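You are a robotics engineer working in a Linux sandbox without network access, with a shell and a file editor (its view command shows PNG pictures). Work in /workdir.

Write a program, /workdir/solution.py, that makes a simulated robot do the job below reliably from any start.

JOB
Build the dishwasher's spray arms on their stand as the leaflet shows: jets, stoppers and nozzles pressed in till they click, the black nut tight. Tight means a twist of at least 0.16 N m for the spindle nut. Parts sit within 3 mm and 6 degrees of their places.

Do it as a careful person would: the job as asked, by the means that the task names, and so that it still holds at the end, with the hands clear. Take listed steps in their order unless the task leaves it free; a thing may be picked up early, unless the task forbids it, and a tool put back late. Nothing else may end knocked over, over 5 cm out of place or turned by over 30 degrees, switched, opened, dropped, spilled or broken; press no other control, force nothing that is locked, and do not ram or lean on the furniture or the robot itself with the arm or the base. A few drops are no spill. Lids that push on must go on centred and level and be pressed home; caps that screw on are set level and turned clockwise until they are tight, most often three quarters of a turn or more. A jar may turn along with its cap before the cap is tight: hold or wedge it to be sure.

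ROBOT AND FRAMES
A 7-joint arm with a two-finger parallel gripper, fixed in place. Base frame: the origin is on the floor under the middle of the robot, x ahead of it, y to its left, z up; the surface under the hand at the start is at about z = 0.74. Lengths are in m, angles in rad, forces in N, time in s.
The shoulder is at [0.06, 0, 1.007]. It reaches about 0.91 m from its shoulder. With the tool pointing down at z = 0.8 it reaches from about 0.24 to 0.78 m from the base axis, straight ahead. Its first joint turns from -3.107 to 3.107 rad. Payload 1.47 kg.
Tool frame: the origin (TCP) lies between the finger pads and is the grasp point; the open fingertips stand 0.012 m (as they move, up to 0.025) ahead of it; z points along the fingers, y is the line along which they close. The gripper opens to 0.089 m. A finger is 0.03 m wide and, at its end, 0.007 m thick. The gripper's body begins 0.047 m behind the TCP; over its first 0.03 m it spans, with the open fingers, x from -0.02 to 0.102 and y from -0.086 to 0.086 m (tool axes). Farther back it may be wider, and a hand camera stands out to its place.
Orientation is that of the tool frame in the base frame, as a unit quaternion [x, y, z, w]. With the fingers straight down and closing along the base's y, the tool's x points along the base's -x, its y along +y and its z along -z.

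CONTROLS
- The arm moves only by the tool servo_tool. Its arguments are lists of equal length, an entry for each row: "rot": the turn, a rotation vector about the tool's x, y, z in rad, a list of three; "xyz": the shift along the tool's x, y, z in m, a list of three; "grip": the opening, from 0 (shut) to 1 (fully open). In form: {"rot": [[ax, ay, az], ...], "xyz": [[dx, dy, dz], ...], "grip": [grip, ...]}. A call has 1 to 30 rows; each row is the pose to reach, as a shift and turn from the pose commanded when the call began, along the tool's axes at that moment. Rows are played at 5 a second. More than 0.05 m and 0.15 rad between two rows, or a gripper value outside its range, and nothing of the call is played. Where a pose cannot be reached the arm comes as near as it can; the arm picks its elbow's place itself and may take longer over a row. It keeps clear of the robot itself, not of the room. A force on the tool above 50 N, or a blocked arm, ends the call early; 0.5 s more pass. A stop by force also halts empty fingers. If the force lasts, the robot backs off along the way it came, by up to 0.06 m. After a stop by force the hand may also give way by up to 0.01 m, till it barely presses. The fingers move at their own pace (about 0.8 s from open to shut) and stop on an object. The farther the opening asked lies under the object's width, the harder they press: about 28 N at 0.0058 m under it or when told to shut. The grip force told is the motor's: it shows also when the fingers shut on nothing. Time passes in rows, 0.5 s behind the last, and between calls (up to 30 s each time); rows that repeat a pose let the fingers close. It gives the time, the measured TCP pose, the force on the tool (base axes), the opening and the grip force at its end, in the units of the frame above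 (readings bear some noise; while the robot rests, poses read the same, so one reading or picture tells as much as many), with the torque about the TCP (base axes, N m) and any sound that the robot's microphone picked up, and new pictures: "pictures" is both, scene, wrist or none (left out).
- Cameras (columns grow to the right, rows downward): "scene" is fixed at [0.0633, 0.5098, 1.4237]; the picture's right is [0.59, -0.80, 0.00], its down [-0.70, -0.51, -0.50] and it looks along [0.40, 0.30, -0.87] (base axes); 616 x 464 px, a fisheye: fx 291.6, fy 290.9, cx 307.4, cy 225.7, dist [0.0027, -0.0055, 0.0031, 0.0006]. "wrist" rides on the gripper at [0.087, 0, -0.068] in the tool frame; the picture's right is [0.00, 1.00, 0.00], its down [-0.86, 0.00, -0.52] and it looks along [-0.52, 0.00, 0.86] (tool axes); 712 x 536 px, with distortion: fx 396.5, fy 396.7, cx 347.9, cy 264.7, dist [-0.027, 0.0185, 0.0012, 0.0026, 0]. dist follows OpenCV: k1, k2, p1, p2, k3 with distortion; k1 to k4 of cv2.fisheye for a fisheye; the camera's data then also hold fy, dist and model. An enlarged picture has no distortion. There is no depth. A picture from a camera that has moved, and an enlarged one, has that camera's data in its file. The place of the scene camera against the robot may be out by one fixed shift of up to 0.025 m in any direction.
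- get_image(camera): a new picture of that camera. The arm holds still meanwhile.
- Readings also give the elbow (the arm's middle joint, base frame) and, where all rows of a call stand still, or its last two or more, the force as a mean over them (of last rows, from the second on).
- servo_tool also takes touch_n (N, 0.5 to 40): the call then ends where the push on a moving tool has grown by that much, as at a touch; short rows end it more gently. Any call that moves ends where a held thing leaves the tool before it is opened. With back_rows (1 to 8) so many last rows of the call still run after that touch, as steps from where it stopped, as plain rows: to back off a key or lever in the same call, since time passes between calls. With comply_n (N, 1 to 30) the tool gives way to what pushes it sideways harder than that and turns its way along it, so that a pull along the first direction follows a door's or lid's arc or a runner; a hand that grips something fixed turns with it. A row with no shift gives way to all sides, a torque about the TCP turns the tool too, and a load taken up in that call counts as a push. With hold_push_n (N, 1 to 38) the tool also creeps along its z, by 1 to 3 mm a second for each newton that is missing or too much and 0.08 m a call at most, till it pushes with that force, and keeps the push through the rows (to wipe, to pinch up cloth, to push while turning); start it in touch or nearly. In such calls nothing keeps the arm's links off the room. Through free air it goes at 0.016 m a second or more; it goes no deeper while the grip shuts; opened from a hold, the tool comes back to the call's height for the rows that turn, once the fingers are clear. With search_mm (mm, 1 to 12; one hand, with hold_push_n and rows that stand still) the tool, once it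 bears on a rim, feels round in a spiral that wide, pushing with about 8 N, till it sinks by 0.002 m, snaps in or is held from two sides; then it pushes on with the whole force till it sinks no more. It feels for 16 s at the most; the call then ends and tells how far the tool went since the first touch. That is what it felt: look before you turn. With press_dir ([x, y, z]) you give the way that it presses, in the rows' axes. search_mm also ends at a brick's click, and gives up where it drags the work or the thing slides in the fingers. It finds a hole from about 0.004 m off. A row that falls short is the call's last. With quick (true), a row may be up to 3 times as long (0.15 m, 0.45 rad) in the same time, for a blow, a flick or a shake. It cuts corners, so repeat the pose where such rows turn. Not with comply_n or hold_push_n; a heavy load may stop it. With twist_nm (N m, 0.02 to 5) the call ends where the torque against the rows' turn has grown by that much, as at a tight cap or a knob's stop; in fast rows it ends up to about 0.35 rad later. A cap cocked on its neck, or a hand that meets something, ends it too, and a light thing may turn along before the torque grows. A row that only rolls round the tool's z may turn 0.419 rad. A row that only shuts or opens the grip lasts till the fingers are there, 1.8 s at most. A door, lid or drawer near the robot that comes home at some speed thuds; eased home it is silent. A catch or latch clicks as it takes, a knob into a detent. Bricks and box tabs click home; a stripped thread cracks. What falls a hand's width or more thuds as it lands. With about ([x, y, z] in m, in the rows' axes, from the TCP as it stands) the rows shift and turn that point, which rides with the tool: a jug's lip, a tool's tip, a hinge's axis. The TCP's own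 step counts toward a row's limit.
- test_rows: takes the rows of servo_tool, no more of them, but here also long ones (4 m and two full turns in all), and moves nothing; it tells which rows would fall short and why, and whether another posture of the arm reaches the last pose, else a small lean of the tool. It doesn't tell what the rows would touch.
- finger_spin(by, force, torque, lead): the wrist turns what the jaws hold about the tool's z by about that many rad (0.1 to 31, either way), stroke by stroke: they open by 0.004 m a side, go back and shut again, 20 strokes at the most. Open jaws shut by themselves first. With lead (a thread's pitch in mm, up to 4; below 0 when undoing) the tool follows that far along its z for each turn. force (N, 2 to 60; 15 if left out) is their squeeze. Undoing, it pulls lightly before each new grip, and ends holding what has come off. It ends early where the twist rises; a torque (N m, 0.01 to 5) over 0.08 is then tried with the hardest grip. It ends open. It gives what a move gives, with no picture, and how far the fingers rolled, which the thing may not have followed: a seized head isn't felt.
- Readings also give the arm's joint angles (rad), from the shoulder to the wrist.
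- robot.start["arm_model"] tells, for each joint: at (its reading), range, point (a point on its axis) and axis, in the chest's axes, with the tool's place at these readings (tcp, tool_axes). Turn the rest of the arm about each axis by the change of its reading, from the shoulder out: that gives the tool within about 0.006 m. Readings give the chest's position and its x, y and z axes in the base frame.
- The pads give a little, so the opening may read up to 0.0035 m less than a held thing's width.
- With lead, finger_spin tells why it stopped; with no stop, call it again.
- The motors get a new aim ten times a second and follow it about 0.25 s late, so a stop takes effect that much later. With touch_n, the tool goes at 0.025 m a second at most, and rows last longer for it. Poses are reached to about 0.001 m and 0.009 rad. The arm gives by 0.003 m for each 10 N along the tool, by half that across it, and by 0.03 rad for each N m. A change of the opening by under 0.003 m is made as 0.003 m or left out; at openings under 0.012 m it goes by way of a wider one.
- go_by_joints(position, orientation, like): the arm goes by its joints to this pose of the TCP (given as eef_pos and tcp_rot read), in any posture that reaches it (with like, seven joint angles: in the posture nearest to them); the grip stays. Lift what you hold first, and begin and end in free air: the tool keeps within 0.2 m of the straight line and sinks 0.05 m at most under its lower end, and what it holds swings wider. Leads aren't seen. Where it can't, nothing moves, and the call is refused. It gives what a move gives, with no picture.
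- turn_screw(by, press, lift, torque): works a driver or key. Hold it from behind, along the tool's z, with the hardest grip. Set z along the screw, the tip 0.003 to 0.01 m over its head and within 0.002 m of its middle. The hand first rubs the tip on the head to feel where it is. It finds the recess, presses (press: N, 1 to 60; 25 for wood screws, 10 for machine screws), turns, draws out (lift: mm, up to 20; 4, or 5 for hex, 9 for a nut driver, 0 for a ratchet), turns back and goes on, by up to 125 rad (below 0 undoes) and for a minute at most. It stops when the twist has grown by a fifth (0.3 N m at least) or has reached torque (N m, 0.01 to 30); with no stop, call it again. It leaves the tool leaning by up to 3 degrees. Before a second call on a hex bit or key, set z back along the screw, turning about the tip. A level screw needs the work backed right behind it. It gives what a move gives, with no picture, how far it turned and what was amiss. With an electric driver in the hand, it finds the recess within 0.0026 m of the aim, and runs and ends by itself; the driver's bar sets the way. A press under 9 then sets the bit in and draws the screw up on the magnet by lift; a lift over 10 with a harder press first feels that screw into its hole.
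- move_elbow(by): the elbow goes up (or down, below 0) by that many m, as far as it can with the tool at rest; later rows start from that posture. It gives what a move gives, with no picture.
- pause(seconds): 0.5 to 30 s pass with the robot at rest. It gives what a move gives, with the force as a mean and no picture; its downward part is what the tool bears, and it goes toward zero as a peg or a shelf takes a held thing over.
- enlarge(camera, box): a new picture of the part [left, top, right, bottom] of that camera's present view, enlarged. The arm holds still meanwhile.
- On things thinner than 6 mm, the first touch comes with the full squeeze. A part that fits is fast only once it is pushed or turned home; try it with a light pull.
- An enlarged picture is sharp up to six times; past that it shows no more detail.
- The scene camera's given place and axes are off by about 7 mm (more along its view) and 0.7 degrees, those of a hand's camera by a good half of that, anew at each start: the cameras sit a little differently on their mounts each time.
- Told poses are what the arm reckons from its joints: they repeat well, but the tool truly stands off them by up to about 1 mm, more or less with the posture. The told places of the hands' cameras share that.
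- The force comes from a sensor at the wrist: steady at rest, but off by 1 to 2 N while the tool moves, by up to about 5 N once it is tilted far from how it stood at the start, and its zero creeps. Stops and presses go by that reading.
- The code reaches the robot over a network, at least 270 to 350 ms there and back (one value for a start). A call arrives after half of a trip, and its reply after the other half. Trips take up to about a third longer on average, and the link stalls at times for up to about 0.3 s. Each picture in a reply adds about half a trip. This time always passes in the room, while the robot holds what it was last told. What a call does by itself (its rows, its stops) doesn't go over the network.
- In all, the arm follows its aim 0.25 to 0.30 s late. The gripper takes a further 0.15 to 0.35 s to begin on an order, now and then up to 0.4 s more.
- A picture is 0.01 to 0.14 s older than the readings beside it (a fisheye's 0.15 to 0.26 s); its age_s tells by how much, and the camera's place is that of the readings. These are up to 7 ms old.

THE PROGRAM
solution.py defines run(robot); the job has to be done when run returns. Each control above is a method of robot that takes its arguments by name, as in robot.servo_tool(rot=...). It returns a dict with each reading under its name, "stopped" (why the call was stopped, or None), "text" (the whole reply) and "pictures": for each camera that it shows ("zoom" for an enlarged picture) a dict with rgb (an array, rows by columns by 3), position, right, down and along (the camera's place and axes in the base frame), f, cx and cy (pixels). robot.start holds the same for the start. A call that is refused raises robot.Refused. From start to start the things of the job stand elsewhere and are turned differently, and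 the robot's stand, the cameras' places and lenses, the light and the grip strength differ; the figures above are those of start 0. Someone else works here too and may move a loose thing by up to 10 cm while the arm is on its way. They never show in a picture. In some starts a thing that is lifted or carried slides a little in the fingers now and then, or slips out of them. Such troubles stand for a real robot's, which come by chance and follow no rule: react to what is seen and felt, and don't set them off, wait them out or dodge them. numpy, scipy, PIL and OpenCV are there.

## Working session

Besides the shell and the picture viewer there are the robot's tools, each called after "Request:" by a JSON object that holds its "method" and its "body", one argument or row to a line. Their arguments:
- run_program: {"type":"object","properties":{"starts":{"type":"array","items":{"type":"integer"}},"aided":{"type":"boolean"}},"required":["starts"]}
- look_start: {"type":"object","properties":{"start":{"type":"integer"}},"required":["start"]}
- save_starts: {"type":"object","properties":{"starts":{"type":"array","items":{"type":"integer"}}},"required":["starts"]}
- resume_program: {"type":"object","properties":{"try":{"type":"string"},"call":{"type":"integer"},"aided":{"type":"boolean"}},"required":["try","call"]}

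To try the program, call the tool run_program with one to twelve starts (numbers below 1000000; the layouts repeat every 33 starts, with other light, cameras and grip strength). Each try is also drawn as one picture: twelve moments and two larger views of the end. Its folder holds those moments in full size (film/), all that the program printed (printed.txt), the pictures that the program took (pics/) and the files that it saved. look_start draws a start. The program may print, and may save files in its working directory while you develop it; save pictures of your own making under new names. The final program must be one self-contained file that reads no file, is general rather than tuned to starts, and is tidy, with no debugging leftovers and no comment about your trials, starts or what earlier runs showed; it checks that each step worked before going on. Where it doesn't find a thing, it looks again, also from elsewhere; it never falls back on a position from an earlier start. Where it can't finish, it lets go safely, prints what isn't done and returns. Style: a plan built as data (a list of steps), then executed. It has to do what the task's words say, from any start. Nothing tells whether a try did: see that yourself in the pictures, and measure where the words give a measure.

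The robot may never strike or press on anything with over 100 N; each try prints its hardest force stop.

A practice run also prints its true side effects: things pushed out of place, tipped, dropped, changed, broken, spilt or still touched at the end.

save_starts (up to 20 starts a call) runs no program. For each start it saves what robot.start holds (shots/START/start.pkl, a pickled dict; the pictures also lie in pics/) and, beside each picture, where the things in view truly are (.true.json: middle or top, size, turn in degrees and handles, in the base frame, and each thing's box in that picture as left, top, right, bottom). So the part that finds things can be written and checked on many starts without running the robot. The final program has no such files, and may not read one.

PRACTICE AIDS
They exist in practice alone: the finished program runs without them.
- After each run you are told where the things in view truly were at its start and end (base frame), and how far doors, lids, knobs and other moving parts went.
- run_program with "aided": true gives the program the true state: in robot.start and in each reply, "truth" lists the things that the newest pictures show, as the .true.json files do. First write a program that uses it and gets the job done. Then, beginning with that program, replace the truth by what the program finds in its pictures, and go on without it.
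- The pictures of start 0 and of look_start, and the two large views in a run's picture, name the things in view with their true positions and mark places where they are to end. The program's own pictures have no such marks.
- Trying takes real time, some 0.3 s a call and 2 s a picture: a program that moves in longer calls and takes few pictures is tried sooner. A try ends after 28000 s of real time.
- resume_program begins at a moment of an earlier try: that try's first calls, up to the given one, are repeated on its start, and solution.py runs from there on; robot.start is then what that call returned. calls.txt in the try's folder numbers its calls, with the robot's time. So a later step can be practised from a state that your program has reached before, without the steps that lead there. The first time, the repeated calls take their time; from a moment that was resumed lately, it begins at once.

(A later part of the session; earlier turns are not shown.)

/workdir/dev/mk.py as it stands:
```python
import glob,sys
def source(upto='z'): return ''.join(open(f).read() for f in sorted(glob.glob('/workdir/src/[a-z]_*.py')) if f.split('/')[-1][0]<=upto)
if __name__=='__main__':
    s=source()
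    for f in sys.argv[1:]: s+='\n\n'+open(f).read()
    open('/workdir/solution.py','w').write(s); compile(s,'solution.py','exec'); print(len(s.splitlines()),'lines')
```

Request:
{"method": "run_program", "body": {
  "starts": [176,177,178,179,180,181,182,183,184,185,186,187]
}}

```text
start 176: the program ran to its end; ended at 1714 s after 878 calls; force stops 0; side effects: none; picture: runs/072_start176/film.png
truly, at the start (base frame, m): bearing ring middle [0.599, 0.021, 0.744], turned -152.0 degrees; wash arm middle [0.565, 0.475, 0.749], turned 117.0 degrees; spacer middle [0.8, 0.244, 0.753], turned 34.0 degrees; rinse arm middle [0.398, 0.281, 0.748], turned -50.0 degrees; bearing ring middle [0.818, 0.173, 0.744], turned -50.0 degrees; wash jet middle [0.265, 0.399, 0.749], turned 34.0 degrees; wash jet middle [0.147, 0.503, 0.748], turned -62.0 degrees; wash jet middle [0.283, 0.437, 0.748], turned 137.0 degrees; wash jet middle [0.412, 0.666, 0.748], turned 129.0 degrees; flush stopper middle [0.225, 0.44, 0.748], turned -170.0 degrees; flush stopper middle [0.489, 0.268, 0.748], turned -47.0 degrees; rinse nozzle middle [0.468, 0.126, 0.747], turned -94.0 degrees; rinse nozzle middle [0.721, 0.276, 0.747], turned 72.0 degrees; rinse nozzle middle [0.862, 0.213, 0.747], turned 94.0 degrees; rinse nozzle middle [0.59, 0.338, 0.747], turned -160.0 degrees; spindle nut middle [0.565, 0.139, 0.75], turned -170.0 degrees
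truly, at the end (base frame, m): wash arm middle [0.488, 0.346, 0.788], turned -45.0 degrees; spacer middle [0.487, 0.346, 0.81], turned 15.0 degrees; rinse arm middle [0.488, 0.346, 0.831], turned -135.0 degrees; bearing ring middle [0.487, 0.346, 0.843], turned -23.0 degrees; wash jet middle [0.523, 0.311, 0.801], turned -158.0 degrees; wash jet middle [0.424, 0.41, 0.801], turned -167.0 degrees; wash jet middle [0.453, 0.382, 0.801], turned -113.0 degrees; wash jet middle [0.396, 0.439, 0.801], turned 139.0 degrees; wash jet middle [0.551, 0.283, 0.801], turned -135.0 degrees; wash jet middle [0.579, 0.254, 0.801], turned -116.0 degrees; flush stopper middle [0.608, 0.226, 0.801], turned -92.0 degrees; flush stopper middle [0.368, 0.467, 0.801], turned -157.0 degrees; rinse nozzle middle [0.532, 0.39, 0.843], turned 137.0 degrees; rinse nozzle middle [0.401, 0.261, 0.842], turned 163.0 degrees; rinse nozzle middle [0.574, 0.432, 0.842], turned 108.0 degrees; rinse nozzle middle [0.443, 0.303, 0.843], turned -52.0 degrees
press a jet into the wash arm at +0.090 m: the fingers missed the jet
The spray arms are built.

start 177: the program ran to its end; ended at 1601 s after 824 calls; force stops 0; side effects: none; picture: runs/072_start177/film.png
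truly, at the start (base frame, m): bearing ring middle [0.805, -0.071, 0.744], turned -30.0 degrees; wash arm middle [0.569, 0.286, 0.749], turned -44.0 degrees; spacer middle [0.819, 0.167, 0.753], turned 55.0 degrees; rinse arm middle [0.379, 0.14, 0.748], turned -51.0 degrees; bearing ring middle [0.652, 0.295, 0.744], turned -36.0 degrees; wash jet middle [0.224, 0.262, 0.748], turned 149.0 degrees; wash jet middle [0.355, 0.076, 0.749], turned -16.0 degrees; wash jet middle [0.453, 0.119, 0.749], turned 81.0 degrees; wash jet middle [0.421, 0.32, 0.756], turned 178.0 degrees; wash jet middle [0.245, 0.184, 0.748], turned -147.0 degrees; wash jet middle [0.606, 0.369, 0.748], turned -87.0 degrees; flush stopper middle [0.29, 0.308, 0.748], turned -5.0 degrees; flush stopper middle [0.49, 0.457, 0.748], turned 106.0 degrees; rinse nozzle middle [0.791, 0.084, 0.747], turned -172.0 degrees; rinse nozzle middle [0.575, 0.181, 0.747], turned -47.0 degrees; rinse nozzle middle [0.556, -0.051, 0.747], turned 55.0 degrees
truly, at the end (base frame, m): wash arm middle [0.488, 0.205, 0.788], turned 135.0 degrees; rinse arm middle [0.488, 0.205, 0.831], turned -135.0 degrees; wash jet middle [0.551, 0.141, 0.801], turned -129.0 degrees; wash jet middle [0.523, 0.169, 0.801], turned -102.0 degrees; wash jet middle [0.452, 0.24, 0.801], turned -105.0 degrees; wash jet middle [0.395, 0.296, 0.801], turned 76.0 degrees; wash jet middle [0.424, 0.268, 0.801], turned 91.0 degrees; wash jet middle [0.58, 0.113, 0.801], turned -163.0 degrees; flush stopper middle [0.367, 0.325, 0.801], turned 98.0 degrees; flush stopper middle [0.608, 0.085, 0.801], turned -135.0 degrees; rinse nozzle middle [0.574, 0.291, 0.842], turned 104.0 degrees; rinse nozzle middle [0.444, 0.161, 0.842],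 turned 163.0 degrees; rinse nozzle middle [0.531, 0.248, 0.843], turned 136.0 degrees; rinse nozzle middle [0.401, 0.118, 0.843], turned -16.0 degrees; spindle nut middle [0.488, 0.205, 0.859], turned -152.0 degrees; jet board middle [0.283, 0.424, 0.747], turned -45.0 degrees
The spray arms are built.

start 178: the program ran to its end; ended at 1461 s after 732 calls; force stops 0; side effects: none; picture: runs/072_start178/film.png
truly, at the start (base frame, m): bearing ring middle [0.615, 0.159, 0.744], turned -63.0 degrees; wash arm middle [0.463, 0.393, 0.749], turned -44.0 degrees; spacer middle [0.535, -0.071, 0.753], turned 15.0 degrees; rinse arm middle [0.311, 0.242, 0.748], turned 126.0 degrees; bearing ring middle [0.508, 0.144, 0.744], turned 16.0 degrees; wash jet middle [0.089, 0.423, 0.749], turned -92.0 degrees; wash jet middle [0.101, 0.612, 0.749], turned 151.0 degrees; wash jet middle [0.442, 0.675, 0.748], turned -141.0 degrees; wash jet middle [0.139, 0.371, 0.748], turned -2.0 degrees; wash jet middle [0.063, 0.458, 0.748], turned -127.0 degrees; wash jet middle [0.36, 0.413, 0.748], turned 111.0 degrees; flush stopper middle [0.338, 0.589, 0.748], turned 158.0 degrees; flush stopper middle [0.247, 0.715, 0.748], turned 90.0 degrees; rinse nozzle middle [0.729, 0.2, 0.747], turned 57.0 degrees; rinse nozzle middle [0.419, 0.273, 0.755], turned 50.0 degrees; rinse nozzle middle [0.682, 0.035, 0.747], turned 132.0 degrees
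truly, at the end (base frame, m): wash arm middle [0.381, 0.311, 0.788], turned 135.0 degrees; rinse arm middle [0.382, 0.311, 0.831], turned 44.0 degrees; wash jet middle [0.417, 0.276, 0.801], turned -92.0 degrees; wash jet middle [0.445, 0.247, 0.801], turned -121.0 degrees; wash jet middle [0.473, 0.219, 0.801], turned -113.0 degrees; wash jet middle [0.346, 0.346, 0.801], turned 179.0 degrees; wash jet middle [0.318, 0.375, 0.801], turned -175.0 degrees; wash jet middle [0.29, 0.403, 0.801], turned 175.0 degrees; flush stopper middle [0.501, 0.191, 0.801], turned -87.0 degrees; flush stopper middle [0.261, 0.431, 0.801], turned -164.0 degrees; rinse nozzle middle [0.469, 0.396, 0.842], turned -14.0 degrees; rinse nozzle middle [0.426, 0.354, 0.842], turned 103.0 degrees; rinse nozzle middle [0.294, 0.226, 0.843], turned 134.0 degrees; rinse nozzle middle [0.337, 0.268, 0.842], turned 134.0 degrees; spindle nut middle [0.382, 0.311, 0.859], turned 80.0 degrees; leaflet middle [0.638, 0.477, 0.873], turned -33.0 degrees
The spray arms are built.

start 179: the program ran to its end; ended at 1521 s after 784 calls; force stops 0; side effects: none; picture: runs/072_start179/film.png
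truly, at the start (base frame, m): bearing ring middle [0.464, 0.026, 0.744], turned -150.0 degrees; wash arm middle [0.498, 0.357, 0.749], turned -46.0 degrees; spacer middle [0.62, 0.135, 0.753], turned -118.0 degrees; rinse arm middle [0.247, 0.255, 0.748], turned 135.0 degrees; bearing ring middle [0.398, 0.214, 0.744], turned 73.0 degrees; wash jet middle [0.079, 0.494, 0.748], turned 130.0 degrees; wash jet middle [0.429, 0.31, 0.756], turned 123.0 degrees; wash jet middle [0.322, 0.569, 0.748], turned -64.0 degrees; wash jet middle [0.132, 0.585, 0.748], turned 68.0 degrees; wash jet middle [0.102, 0.368, 0.748], turned -10.0 degrees; wash jet middle [0.081, 0.429, 0.748], turned -160.0 degrees; flush stopper middle [0.199, 0.366, 0.748], turned 126.0 degrees; flush stopper middle [0.327, 0.245, 0.748], turned -125.0 degrees; rinse nozzle middle [0.443, 0.127, 0.747], turned -25.0 degrees; rinse nozzle middle [0.441, 0.245, 0.755], turned -169.0 degrees; rinse nozzle middle [0.563, 0.168, 0.755], turned -123.0 degrees
truly, at the end (base frame, m): bearing ring middle [0.417, 0.275, 0.843], turned -116.0 degrees; wash arm middle [0.417, 0.276, 0.788], turned 135.0 degrees; spacer middle [0.417, 0.276, 0.81], turned -95.0 degrees; rinse arm middle [0.417, 0.276, 0.831], turned 45.0 degrees; wash jet middle [0.481, 0.212, 0.801], turned -101.0 degrees; wash jet middle [0.382, 0.311, 0.801], turned -125.0 degrees; wash jet middle [0.509, 0.184, 0.801], turned -110.0 degrees; wash jet middle [0.325, 0.367, 0.801], turned 179.0 degrees; wash jet middle [0.452, 0.24, 0.801], turned -95.0 degrees; wash jet middle [0.353, 0.339, 0.801], turned 173.0 degrees; flush stopper middle [0.537, 0.155, 0.801], turned -118.0 degrees; flush stopper middle [0.297, 0.396, 0.801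], turned -176.0 degrees; rinse nozzle middle [0.373, 0.232, 0.843], turned 135.0 degrees; rinse nozzle middle [0.331, 0.19, 0.843], turned 167.0 degrees; rinse nozzle middle [0.503, 0.361, 0.842], turned 166.0 degrees; rinse nozzle middle [0.461, 0.319, 0.842], turned 136.0 degrees
The spray arms are built.

start 180: the program ran to its end; ended at 1516 s after 775 calls; force stops 0; side effects: none; picture: runs/072_start180/film.png
truly, at the start (base frame, m): bearing ring middle [0.556, -0.355, 0.744], turned -63.0 degrees; wash arm middle [0.611, 0.053, 0.749], turned 105.0 degrees; spacer middle [0.524, -0.165, 0.753], turned -180.0 degrees; rinse arm middle [0.375, -0.049, 0.748], turned -114.0 degrees; bearing ring middle [0.629, -0.197, 0.744], turned -28.0 degrees; wash jet middle [0.586, 0.271, 0.749], turned 177.0 degrees; wash jet middle [0.673, 0.363, 0.749], turned 127.0 degrees; wash jet middle [0.353, 0.211, 0.748], turned -96.0 degrees; wash jet middle [0.477, 0.455, 0.748], turned -100.0 degrees; wash jet middle [0.413, 0.17, 0.748], turned -143.0 degrees; wash jet middle [0.41, 0.211, 0.748], turned -177.0 degrees; flush stopper middle [0.419, 0.119, 0.748], turned -46.0 degrees; flush stopper middle [0.635, 0.413, 0.748], turned 162.0 degrees; rinse nozzle middle [0.504, 0.09, 0.755], turned 50.0 degrees; rinse nozzle middle [0.454, -0.369, 0.747], turned -158.0 degrees; rinse nozzle middle [0.743, -0.266, 0.747], turned 157.0 degrees
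truly, at the end (base frame, m): bearing ring middle [0.49, 0.05, 0.843], turned -22.0 degrees; wash arm middle [0.49, 0.05, 0.788], turned 90.0 degrees; spacer middle [0.49, 0.05, 0.81], turned -154.0 degrees; rinse arm middle [0.49, 0.05, 0.831], turned 179.0 degrees; wash jet middle [0.489, -0.04, 0.801], turned -14.0 degrees; wash jet middle [0.489, -0.08, 0.801], turned -120.0 degrees; wash jet middle [0.49, 0.14, 0.801], turned 144.0 degrees; wash jet middle [0.49, 0.18, 0.801], turned 151.0 degrees; wash jet middle [0.489, 0.0, 0.801], turned -41.0 degrees; wash jet middle [0.49, 0.1, 0.801], turned 140.0 degrees; flush stopper middle [0.49, 0.22, 0.801], turned 162.0 degrees; flush stopper middle [0.489, -0.12, 0.801], turned -106.0 degrees; rinse nozzle middle [0.552, 0.049, 0.842], turned 91.0 degrees; rinse nozzle middle [0.428, 0.051, 0.842], turned -101.0 degrees; rinse nozzle middle [0.368, 0.052, 0.842], turned 90.0 degrees; rinse nozzle middle [0.612, 0.048, 0.842], turned -124.0 degrees
put the rinse arm on the spindle: the part slipped out of the fingers
The spray arms are built.

start 181: the program ran to its end; ended at 1586 s after 845 calls; force stops 0; side effects: none; picture: runs/072_start181/film.png
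truly, at the start (base frame, m): bearing ring middle [0.75, -0.268, 0.744], turned -71.0 degrees; wash arm middle [0.665, -0.058, 0.749], turned -96.0 degrees; spacer middle [0.603, -0.52, 0.753], turned 152.0 degrees; rinse arm middle [0.427, -0.173, 0.748], turned -88.0 degrees; bearing ring middle [0.65, -0.344, 0.744], turned 143.0 degrees; wash jet middle [0.545, 0.35, 0.748], turned 90.0 degrees; wash jet middle [0.399, 0.321, 0.749], turned 161.0 degrees; wash jet middle [0.49, -0.014, 0.748], turned 77.0 degrees; wash jet middle [0.733, 0.106, 0.748], turned 86.0 degrees; wash jet middle [0.548, -0.025, 0.756], turned 2.0 degrees; wash jet middle [0.413, 0.052, 0.748], turned -61.0 degrees; flush stopper middle [0.627, 0.313, 0.748], turned 117.0 degrees; flush stopper middle [0.583, 0.127, 0.748], turned -170.0 degrees; rinse nozzle middle [0.376, -0.446, 0.747], turned 128.0 degrees; rinse nozzle middle [0.732, -0.453, 0.747], turned -99.0 degrees; rinse nozzle middle [0.362, -0.338, 0.747], turned 56.0 degrees
truly, at the end (base frame, m): bearing ring middle [0.539, -0.1, 0.843], turned -60.0 degrees; wash arm middle [0.539, -0.1, 0.788], turned 90.0 degrees; spacer middle [0.54, -0.1, 0.81], turned -176.0 degrees; rinse arm middle [0.54, -0.1, 0.831], turned 180.0 degrees; wash jet middle [0.539, 0.03, 0.801], turned 134.0 degrees; wash jet middle [0.54, -0.19, 0.801], turned -159.0 degrees; wash jet middle [0.54, -0.23, 0.801], turned 178.0 degrees; wash jet middle [0.539, -0.01, 0.801], turned 129.0 degrees; wash jet middle [0.54, -0.15, 0.801], turned -173.0 degrees; wash jet middle [0.539, -0.05, 0.801], turned -139.0 degrees; flush stopper middle [0.539, 0.07, 0.801], turned 140.0 degrees; flush stopper middle [0.54, -0.27, 0.801], turned -153.0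 degrees; rinse nozzle middle [0.418, -0.1, 0.842], turned 96.0 degrees; rinse nozzle middle [0.661, -0.101, 0.842], turned 125.0 degrees; rinse nozzle middle [0.478, -0.1, 0.843], turned 90.0 degrees; rinse nozzle middle [0.602, -0.101, 0.842], turned -101.0 degrees
clear the stand: the part slipped out of the fingers
The spray arms are built.

start 182: the program ran to its end; ended at 1510 s after 767 calls; force stops 0; side effects: none; picture: runs/072_start182/film.png
truly, at the start (base frame, m): bearing ring middle [0.535, 0.367, 0.744], turned 34.0 degrees; wash arm middle [0.404, 0.398, 0.749], turned -45.0 degrees; spacer middle [0.708, 0.031, 0.753], turned 10.0 degrees; rinse arm middle [0.278, 0.241, 0.748], turned -43.0 degrees; bearing ring middle [0.753, 0.168, 0.744], turned 49.0 degrees; wash jet middle [0.303, 0.292, 0.748], turned -49.0 degrees; wash jet middle [0.0, 0.478, 0.749], turned 69.0 degrees; wash jet middle [0.05, 0.46, 0.748], turned 10.0 degrees; wash jet middle [0.206, 0.386, 0.748], turned 112.0 degrees; wash jet middle [0.197, 0.753, 0.748], turned -160.0 degrees; wash jet middle [0.102, 0.424, 0.748], turned -163.0 degrees; flush stopper middle [0.006, 0.57, 0.748], turned -21.0 degrees; flush stopper middle [0.146, 0.491, 0.748], turned -32.0 degrees; rinse nozzle middle [0.368, 0.23, 0.747], turned -90.0 degrees; rinse nozzle middle [0.594, 0.224, 0.747], turned -100.0 degrees; rinse nozzle middle [0.259, 0.187, 0.747], turned -167.0 degrees
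truly, at the end (base frame, m): wash arm middle [0.346, 0.346, 0.788], turned -45.0 degrees; spacer middle [0.346, 0.346, 0.81], turned 59.0 degrees; rinse arm middle [0.346, 0.346, 0.831], turned -135.0 degrees; bearing ring middle [0.346, 0.346, 0.843], turned 86.0 degrees; wash jet middle [0.311, 0.381, 0.801], turned -174.0 degrees; wash jet middle [0.254, 0.438, 0.801], turned -166.0 degrees; wash jet middle [0.41, 0.283, 0.801], turned -88.0 degrees; wash jet middle [0.382, 0.311, 0.801], turned -87.0 degrees; wash jet middle [0.438, 0.254, 0.801], turned -47.0 degrees; wash jet middle [0.282, 0.41, 0.801], turned -170.0 degrees; flush stopper middle [0.226, 0.466, 0.801], turned -158.0 degrees; flush stopper middle [0.467, 0.226, 0.801], turned -142.0 degrees; rinse nozzle middle [0.303, 0.302, 0.842], turned 141.0 degrees; rinse nozzle middle [0.432, 0.433, 0.842], turned -40.0 degrees; rinse nozzle middle [0.39, 0.39, 0.842], turned 175.0 degrees; rinse nozzle middle [0.261, 0.259, 0.842], turned -8.0 degrees
The spray arms are built.

start 183: the program ran to its end; ended at 1567 s after 813 calls; force stops 0; side effects: none; picture: runs/072_start183/film.png
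truly, at the start (base frame, m): bearing ring middle [0.642, -0.059, 0.744], turned -77.0 degrees; wash arm middle [0.486, 0.304, 0.749], turned 135.0 degrees; spacer middle [0.729, 0.161, 0.753], turned -104.0 degrees; rinse arm middle [0.337, 0.204, 0.748], turned 128.0 degrees; bearing ring middle [0.454, 0.028, 0.744], turned 130.0 degrees; wash jet middle [0.373, 0.616, 0.749], turned 144.0 degrees; wash jet middle [0.178, 0.333, 0.749], turned 107.0 degrees; wash jet middle [0.126, 0.344, 0.748], turned 46.0 degrees; wash jet middle [0.473, 0.511, 0.748], turned -140.0 degrees; wash jet middle [0.062, 0.411, 0.748], turned -2.0 degrees; wash jet middle [0.178, 0.407, 0.748], turned 36.0 degrees; flush stopper middle [0.046, 0.506, 0.748], turned 35.0 degrees; flush stopper middle [0.242, 0.379, 0.748], turned -136.0 degrees; rinse nozzle middle [0.52, 0.427, 0.747], turned -159.0 degrees; rinse nozzle middle [0.542, 0.367, 0.747], turned 144.0 degrees; rinse nozzle middle [0.739, 0.108, 0.747], turned -147.0 degrees
truly, at the end (base frame, m): bearing ring middle [0.381, 0.311, 0.843], turned -27.0 degrees; wash arm middle [0.382, 0.311, 0.788], turned -45.0 degrees; spacer middle [0.382, 0.311, 0.81], turned -75.0 degrees; rinse arm middle [0.381, 0.311, 0.831], turned 45.0 degrees; wash jet middle [0.445, 0.247, 0.801], turned -35.0 degrees; wash jet middle [0.346, 0.346, 0.801], turned -149.0 degrees; wash jet middle [0.318, 0.375, 0.801], turned -177.0 degrees; wash jet middle [0.473, 0.219, 0.801], turned -63.0 degrees; wash jet middle [0.29, 0.403, 0.801], turned -169.0 degrees; wash jet middle [0.417, 0.275, 0.801], turned -93.0 degrees; flush stopper middle [0.262, 0.431, 0.801], turned -166.0 degrees; flush stopper middle [0.502, 0.19, 0.801], turned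 10.0 degrees; rinse nozzle middle [0.468, 0.397, 0.842], turned 124.0 degrees; rinse nozzle middle [0.338, 0.267, 0.843], turned 135.0 degrees; rinse nozzle middle [0.295, 0.224, 0.843], turned -48.0 degrees; rinse nozzle middle [0.425, 0.355, 0.842], turned -46.0 degrees
The spray arms are built.

start 184: the program ran to its end; ended at 1679 s after 873 calls; force stops 0; side effects: none; picture: runs/072_start184/film.png
truly, at the start (base frame, m): bearing ring middle [0.735, 0.131, 0.744], turned -57.0 degrees; wash arm middle [0.534, 0.322, 0.749], turned -44.0 degrees; spacer middle [0.573, -0.099, 0.753], turned -7.0 degrees; rinse arm middle [0.293, 0.201, 0.748], turned -49.0 degrees; bearing ring middle [0.472, 0.092, 0.744], turned 60.0 degrees; wash jet middle [0.364, 0.41, 0.748], turned 52.0 degrees; wash jet middle [0.364, 0.228, 0.748], turned -127.0 degrees; wash jet middle [0.487, 0.28, 0.748], turned -45.0 degrees; wash jet middle [0.239, 0.337, 0.748], turned -163.0 degrees; wash jet middle [0.268, 0.356, 0.749], turned -149.0 degrees; flush stopper middle [0.251, 0.298, 0.749], turned -15.0 degrees; flush stopper middle [0.548, 0.422, 0.748], turned -163.0 degrees; rinse nozzle middle [0.494, 0.22, 0.755], turned -91.0 degrees; rinse nozzle middle [0.504, 0.06, 0.747], turned 38.0 degrees; rinse nozzle middle [0.407, 0.261, 0.755], turned 170.0 degrees; rinse nozzle middle [0.657, 0.14, 0.747], turned -98.0 degrees
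truly, at the end (base frame, m): bearing ring middle [0.452, 0.24, 0.843], turned -39.0 degrees; wash arm middle [0.452, 0.24, 0.788], turned 135.0 degrees; spacer middle [0.452, 0.24, 0.81], turned 35.0 degrees; rinse arm middle [0.452, 0.24, 0.831], turned -136.0 degrees; wash jet middle [0.544, 0.149, 0.801], turned -94.0 degrees; wash jet middle [0.389, 0.304, 0.801], turned -53.0 degrees; wash jet middle [0.417, 0.276, 0.801], turned 84.0 degrees; wash jet middle [0.488, 0.205, 0.801], turned -135.0 degrees; wash jet middle [0.36, 0.332, 0.801], turned 96.0 degrees; wash jet middle [0.516, 0.177, 0.801], turned -90.0 degrees; flush stopper middle [0.332, 0.361, 0.801], turned -32.0 degrees; flush stopper middle [0.573, 0.12, 0.801], turned -149.0 degrees; rinse nozzle middle [0.496, 0.283, 0.842], turned 167.0 degrees; rinse nozzle middle [0.408, 0.197, 0.843], turned 135.0 degrees; rinse nozzle middle [0.539, 0.325, 0.842], turned 172.0 degrees; rinse nozzle middle [0.365, 0.155, 0.842], turned 135.0 degrees
press a jet into the wash arm at +0.090 m: the fingers missed the jet
The spray arms are built.

start 185: the program ran to its end; ended at 1552 s after 802 calls; force stops 0; side effects: none; picture: runs/072_start185/film.png
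truly, at the start (base frame, m): bearing ring middle [0.737, 0.302, 0.744], turned -86.0 degrees; wash arm middle [0.413, 0.421, 0.749], turned 127.0 degrees; spacer middle [0.475, -0.005, 0.753], turned -138.0 degrees; rinse arm middle [0.267, 0.228, 0.748], turned -26.0 degrees; bearing ring middle [0.598, 0.194, 0.744], turned -97.0 degrees; wash jet middle [0.276, 0.709, 0.749], turned 8.0 degrees; wash jet middle [0.122, 0.408, 0.749], turned -146.0 degrees; wash jet middle [0.11, 0.718, 0.748], turned 35.0 degrees; wash jet middle [0.062, 0.617, 0.748], turned -85.0 degrees; wash jet middle [0.035, 0.434, 0.748], turned -67.0 degrees; wash jet middle [0.295, 0.32, 0.748], turned -73.0 degrees; flush stopper middle [-0.001, 0.503, 0.748], turned -8.0 degrees; flush stopper middle [0.164, 0.384, 0.748], turned -87.0 degrees; rinse nozzle middle [0.634, 0.053, 0.747], turned 153.0 degrees; rinse nozzle middle [0.434, 0.127, 0.747], turned -110.0 degrees; rinse nozzle middle [0.81, 0.244, 0.747], turned -35.0 degrees
truly, at the end (base frame, m): bearing ring middle [0.346, 0.346, 0.843], turned -56.0 degrees; wash arm middle [0.346, 0.346, 0.788], turned 135.0 degrees; spacer middle [0.346, 0.347, 0.81], turned -86.0 degrees; rinse arm middle [0.346, 0.346, 0.831], turned -134.0 degrees; wash jet middle [0.438, 0.254, 0.801], turned -107.0 degrees; wash jet middle [0.311, 0.382, 0.801], turned -163.0 degrees; wash jet middle [0.41, 0.283, 0.801], turned -92.0 degrees; wash jet middle [0.283, 0.41, 0.801], turned -169.0 degrees; wash jet middle [0.381, 0.311, 0.801], turned -95.0 degrees; wash jet middle [0.254, 0.438, 0.801], turned -137.0 degrees; flush stopper middle [0.466, 0.226, 0.801], turned -104.0 degrees; flush stopper middle [0.226, 0.467, 0.801], turned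 -159.0 degrees; rinse nozzle middle [0.261, 0.259, 0.843], turned -47.0 degrees; rinse nozzle middle [0.303, 0.302, 0.843], turned -44.0 degrees; rinse nozzle middle [0.431, 0.434, 0.842], turned -9.0 degrees; rinse nozzle middle [0.389, 0.391, 0.842], turned 167.0 degrees
The spray arms are built.

start 186: the program ran to its end; ended at 1690 s after 825 calls; force stops 0; side effects: none; picture: runs/072_start186/film.png
truly, at the start (base frame, m): bearing ring middle [0.546, -0.078, 0.744], turned 122.0 degrees; wash arm middle [0.534, 0.298, 0.749], turned -47.0 degrees; spacer middle [0.782, 0.117, 0.753], turned 92.0 degrees; rinse arm middle [0.424, 0.094, 0.748], turned -43.0 degrees; bearing ring middle [0.587, -0.11, 0.744], turned -46.0 degrees; wash jet middle [0.213, 0.257, 0.748], turned -128.0 degrees; wash jet middle [0.423, 0.526, 0.749], turned -29.0 degrees; wash jet middle [0.399, 0.277, 0.756], turned -154.0 degrees; wash jet middle [0.364, 0.178, 0.748], turned -160.0 degrees; wash jet middle [0.122, 0.488, 0.748], turned -54.0 degrees; wash jet middle [0.333, 0.621, 0.748], turned -54.0 degrees; flush stopper middle [0.384, 0.341, 0.756], turned 58.0 degrees; flush stopper middle [0.286, 0.632, 0.748], turned 51.0 degrees; rinse nozzle middle [0.881, 0.038, 0.747], turned -88.0 degrees; rinse nozzle middle [0.356, 0.09, 0.747], turned 17.0 degrees; rinse nozzle middle [0.662, 0.286, 0.747], turned -40.0 degrees
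truly, at the end (base frame, m): wash arm middle [0.452, 0.24, 0.788], turned 135.0 degrees; spacer middle [0.453, 0.24, 0.81], turned 114.0 degrees; rinse arm middle [0.452, 0.24, 0.831], turned -136.0 degrees; bearing ring middle [0.452, 0.24, 0.843], turned -4.0 degrees; wash jet middle [0.389, 0.304, 0.801], turned 102.0 degrees; wash jet middle [0.544, 0.148, 0.801], turned -129.0 degrees; wash jet middle [0.417, 0.275, 0.801], turned 62.0 degrees; wash jet middle [0.488, 0.205, 0.801], turned -3.0 degrees; wash jet middle [0.36, 0.332, 0.801], turned 96.0 degrees; wash jet middle [0.516, 0.177, 0.801], turned -110.0 degrees; flush stopper middle [0.332, 0.36, 0.801], turned -165.0 degrees; flush stopper middle [0.573, 0.12, 0.801], turned -124.0 degrees; rinse nozzle middle [0.539, 0.326, 0.842], turned 170.0 degrees; rinse nozzle middle [0.365, 0.155, 0.843], turned 169.0 degrees; rinse nozzle middle [0.408, 0.197, 0.843], turned 134.0 degrees; rinse nozzle middle [0.496, 0.284, 0.842], turned 135.0 degrees
press a jet into the wash arm at -0.050 m: the jet isn't where it was
The spray arms are built.

start 187: the program ran to its end; ended at 1676 s after 872 calls; force stops 0; side effects: none; picture: runs/072_start187/film.png
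truly, at the start (base frame, m): bearing ring middle [0.466, 0.17, 0.744], turned 179.0 degrees; wash arm middle [0.521, 0.447, 0.749], turned -30.0 degrees; spacer middle [0.605, -0.019, 0.753], turned -67.0 degrees; rinse arm middle [0.29, 0.28, 0.748], turned -37.0 degrees; bearing ring middle [0.638, 0.231, 0.744], turned -166.0 degrees; wash jet middle [0.274, 0.767, 0.748], turned 57.0 degrees; wash jet middle [0.081, 0.51, 0.749], turned 147.0 degrees; wash jet middle [0.228, 0.446, 0.748], turned 111.0 degrees; wash jet middle [0.274, 0.522, 0.748], turned -103.0 degrees; wash jet middle [0.143, 0.67, 0.748], turned -21.0 degrees; wash jet middle [0.314, 0.424, 0.756], turned -65.0 degrees; flush stopper middle [0.401, 0.628, 0.748], turned -157.0 degrees; flush stopper middle [0.127, 0.419, 0.748], turned 160.0 degrees; rinse nozzle middle [0.56, 0.23, 0.755], turned 144.0 degrees; rinse nozzle middle [0.363, 0.373, 0.755], turned -62.0 degrees; rinse nozzle middle [0.438, 0.238, 0.747], turned -63.0 degrees
truly, at the end (base frame, m): wash arm middle [0.417, 0.346, 0.788], turned 135.0 degrees; spacer middle [0.417, 0.347, 0.81], turned -20.0 degrees; rinse arm middle [0.417, 0.346, 0.831], turned -135.0 degrees; bearing ring middle [0.417, 0.346, 0.843], turned -143.0 degrees; wash jet middle [0.509, 0.255, 0.801], turned -94.0 degrees; wash jet middle [0.353, 0.41, 0.801], turned 112.0 degrees; wash jet middle [0.452, 0.311, 0.801], turned -95.0 degrees; wash jet middle [0.325, 0.438, 0.801], turned 171.0 degrees; wash jet middle [0.481, 0.283, 0.801], turned -101.0 degrees; wash jet middle [0.381, 0.382, 0.801], turned 175.0 degrees; flush stopper middle [0.537, 0.226, 0.801], turned -127.0 degrees; flush stopper middle [0.296, 0.466, 0.801], turned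 -157.0 degrees; rinse nozzle middle [0.503, 0.432, 0.842], turned -33.0 degrees; rinse nozzle middle [0.461, 0.39, 0.842], turned 167.0 degrees; rinse nozzle middle [0.373, 0.303, 0.842], turned 165.0 degrees; rinse nozzle middle [0.33, 0.26, 0.842], turned 103.0 degrees
press a jet into the wash arm at -0.050 m: the jet isn't where it was
The spray arms are built.
```

```bash
cd /workdir/dev; python3 mk.py; wc /workdir/solution.py; awk 'length>120' /workdir/solution.py | wc -l; python3 -m pyflakes /workdir/solution.py 2>&1 | head; grep -n "open(\|import \|imwrite\|np.save\|pickle" /workdir/solution.py
```

```text
2362 lines
  2362  12924 112985 /workdir/solution.py
0
python3.13: No module named pyflakes
7:from copy import copy
8:from dataclasses import dataclass, field, replace
9:from functools import lru_cache
10:from itertools import chain, groupby, islice, product
12:import cv2
13:import numpy as np
14:from scipy.ndimage import map_coordinates
15:from scipy.optimize import least_squares, minimize
16:from scipy.spatial.transform import Rotation
```

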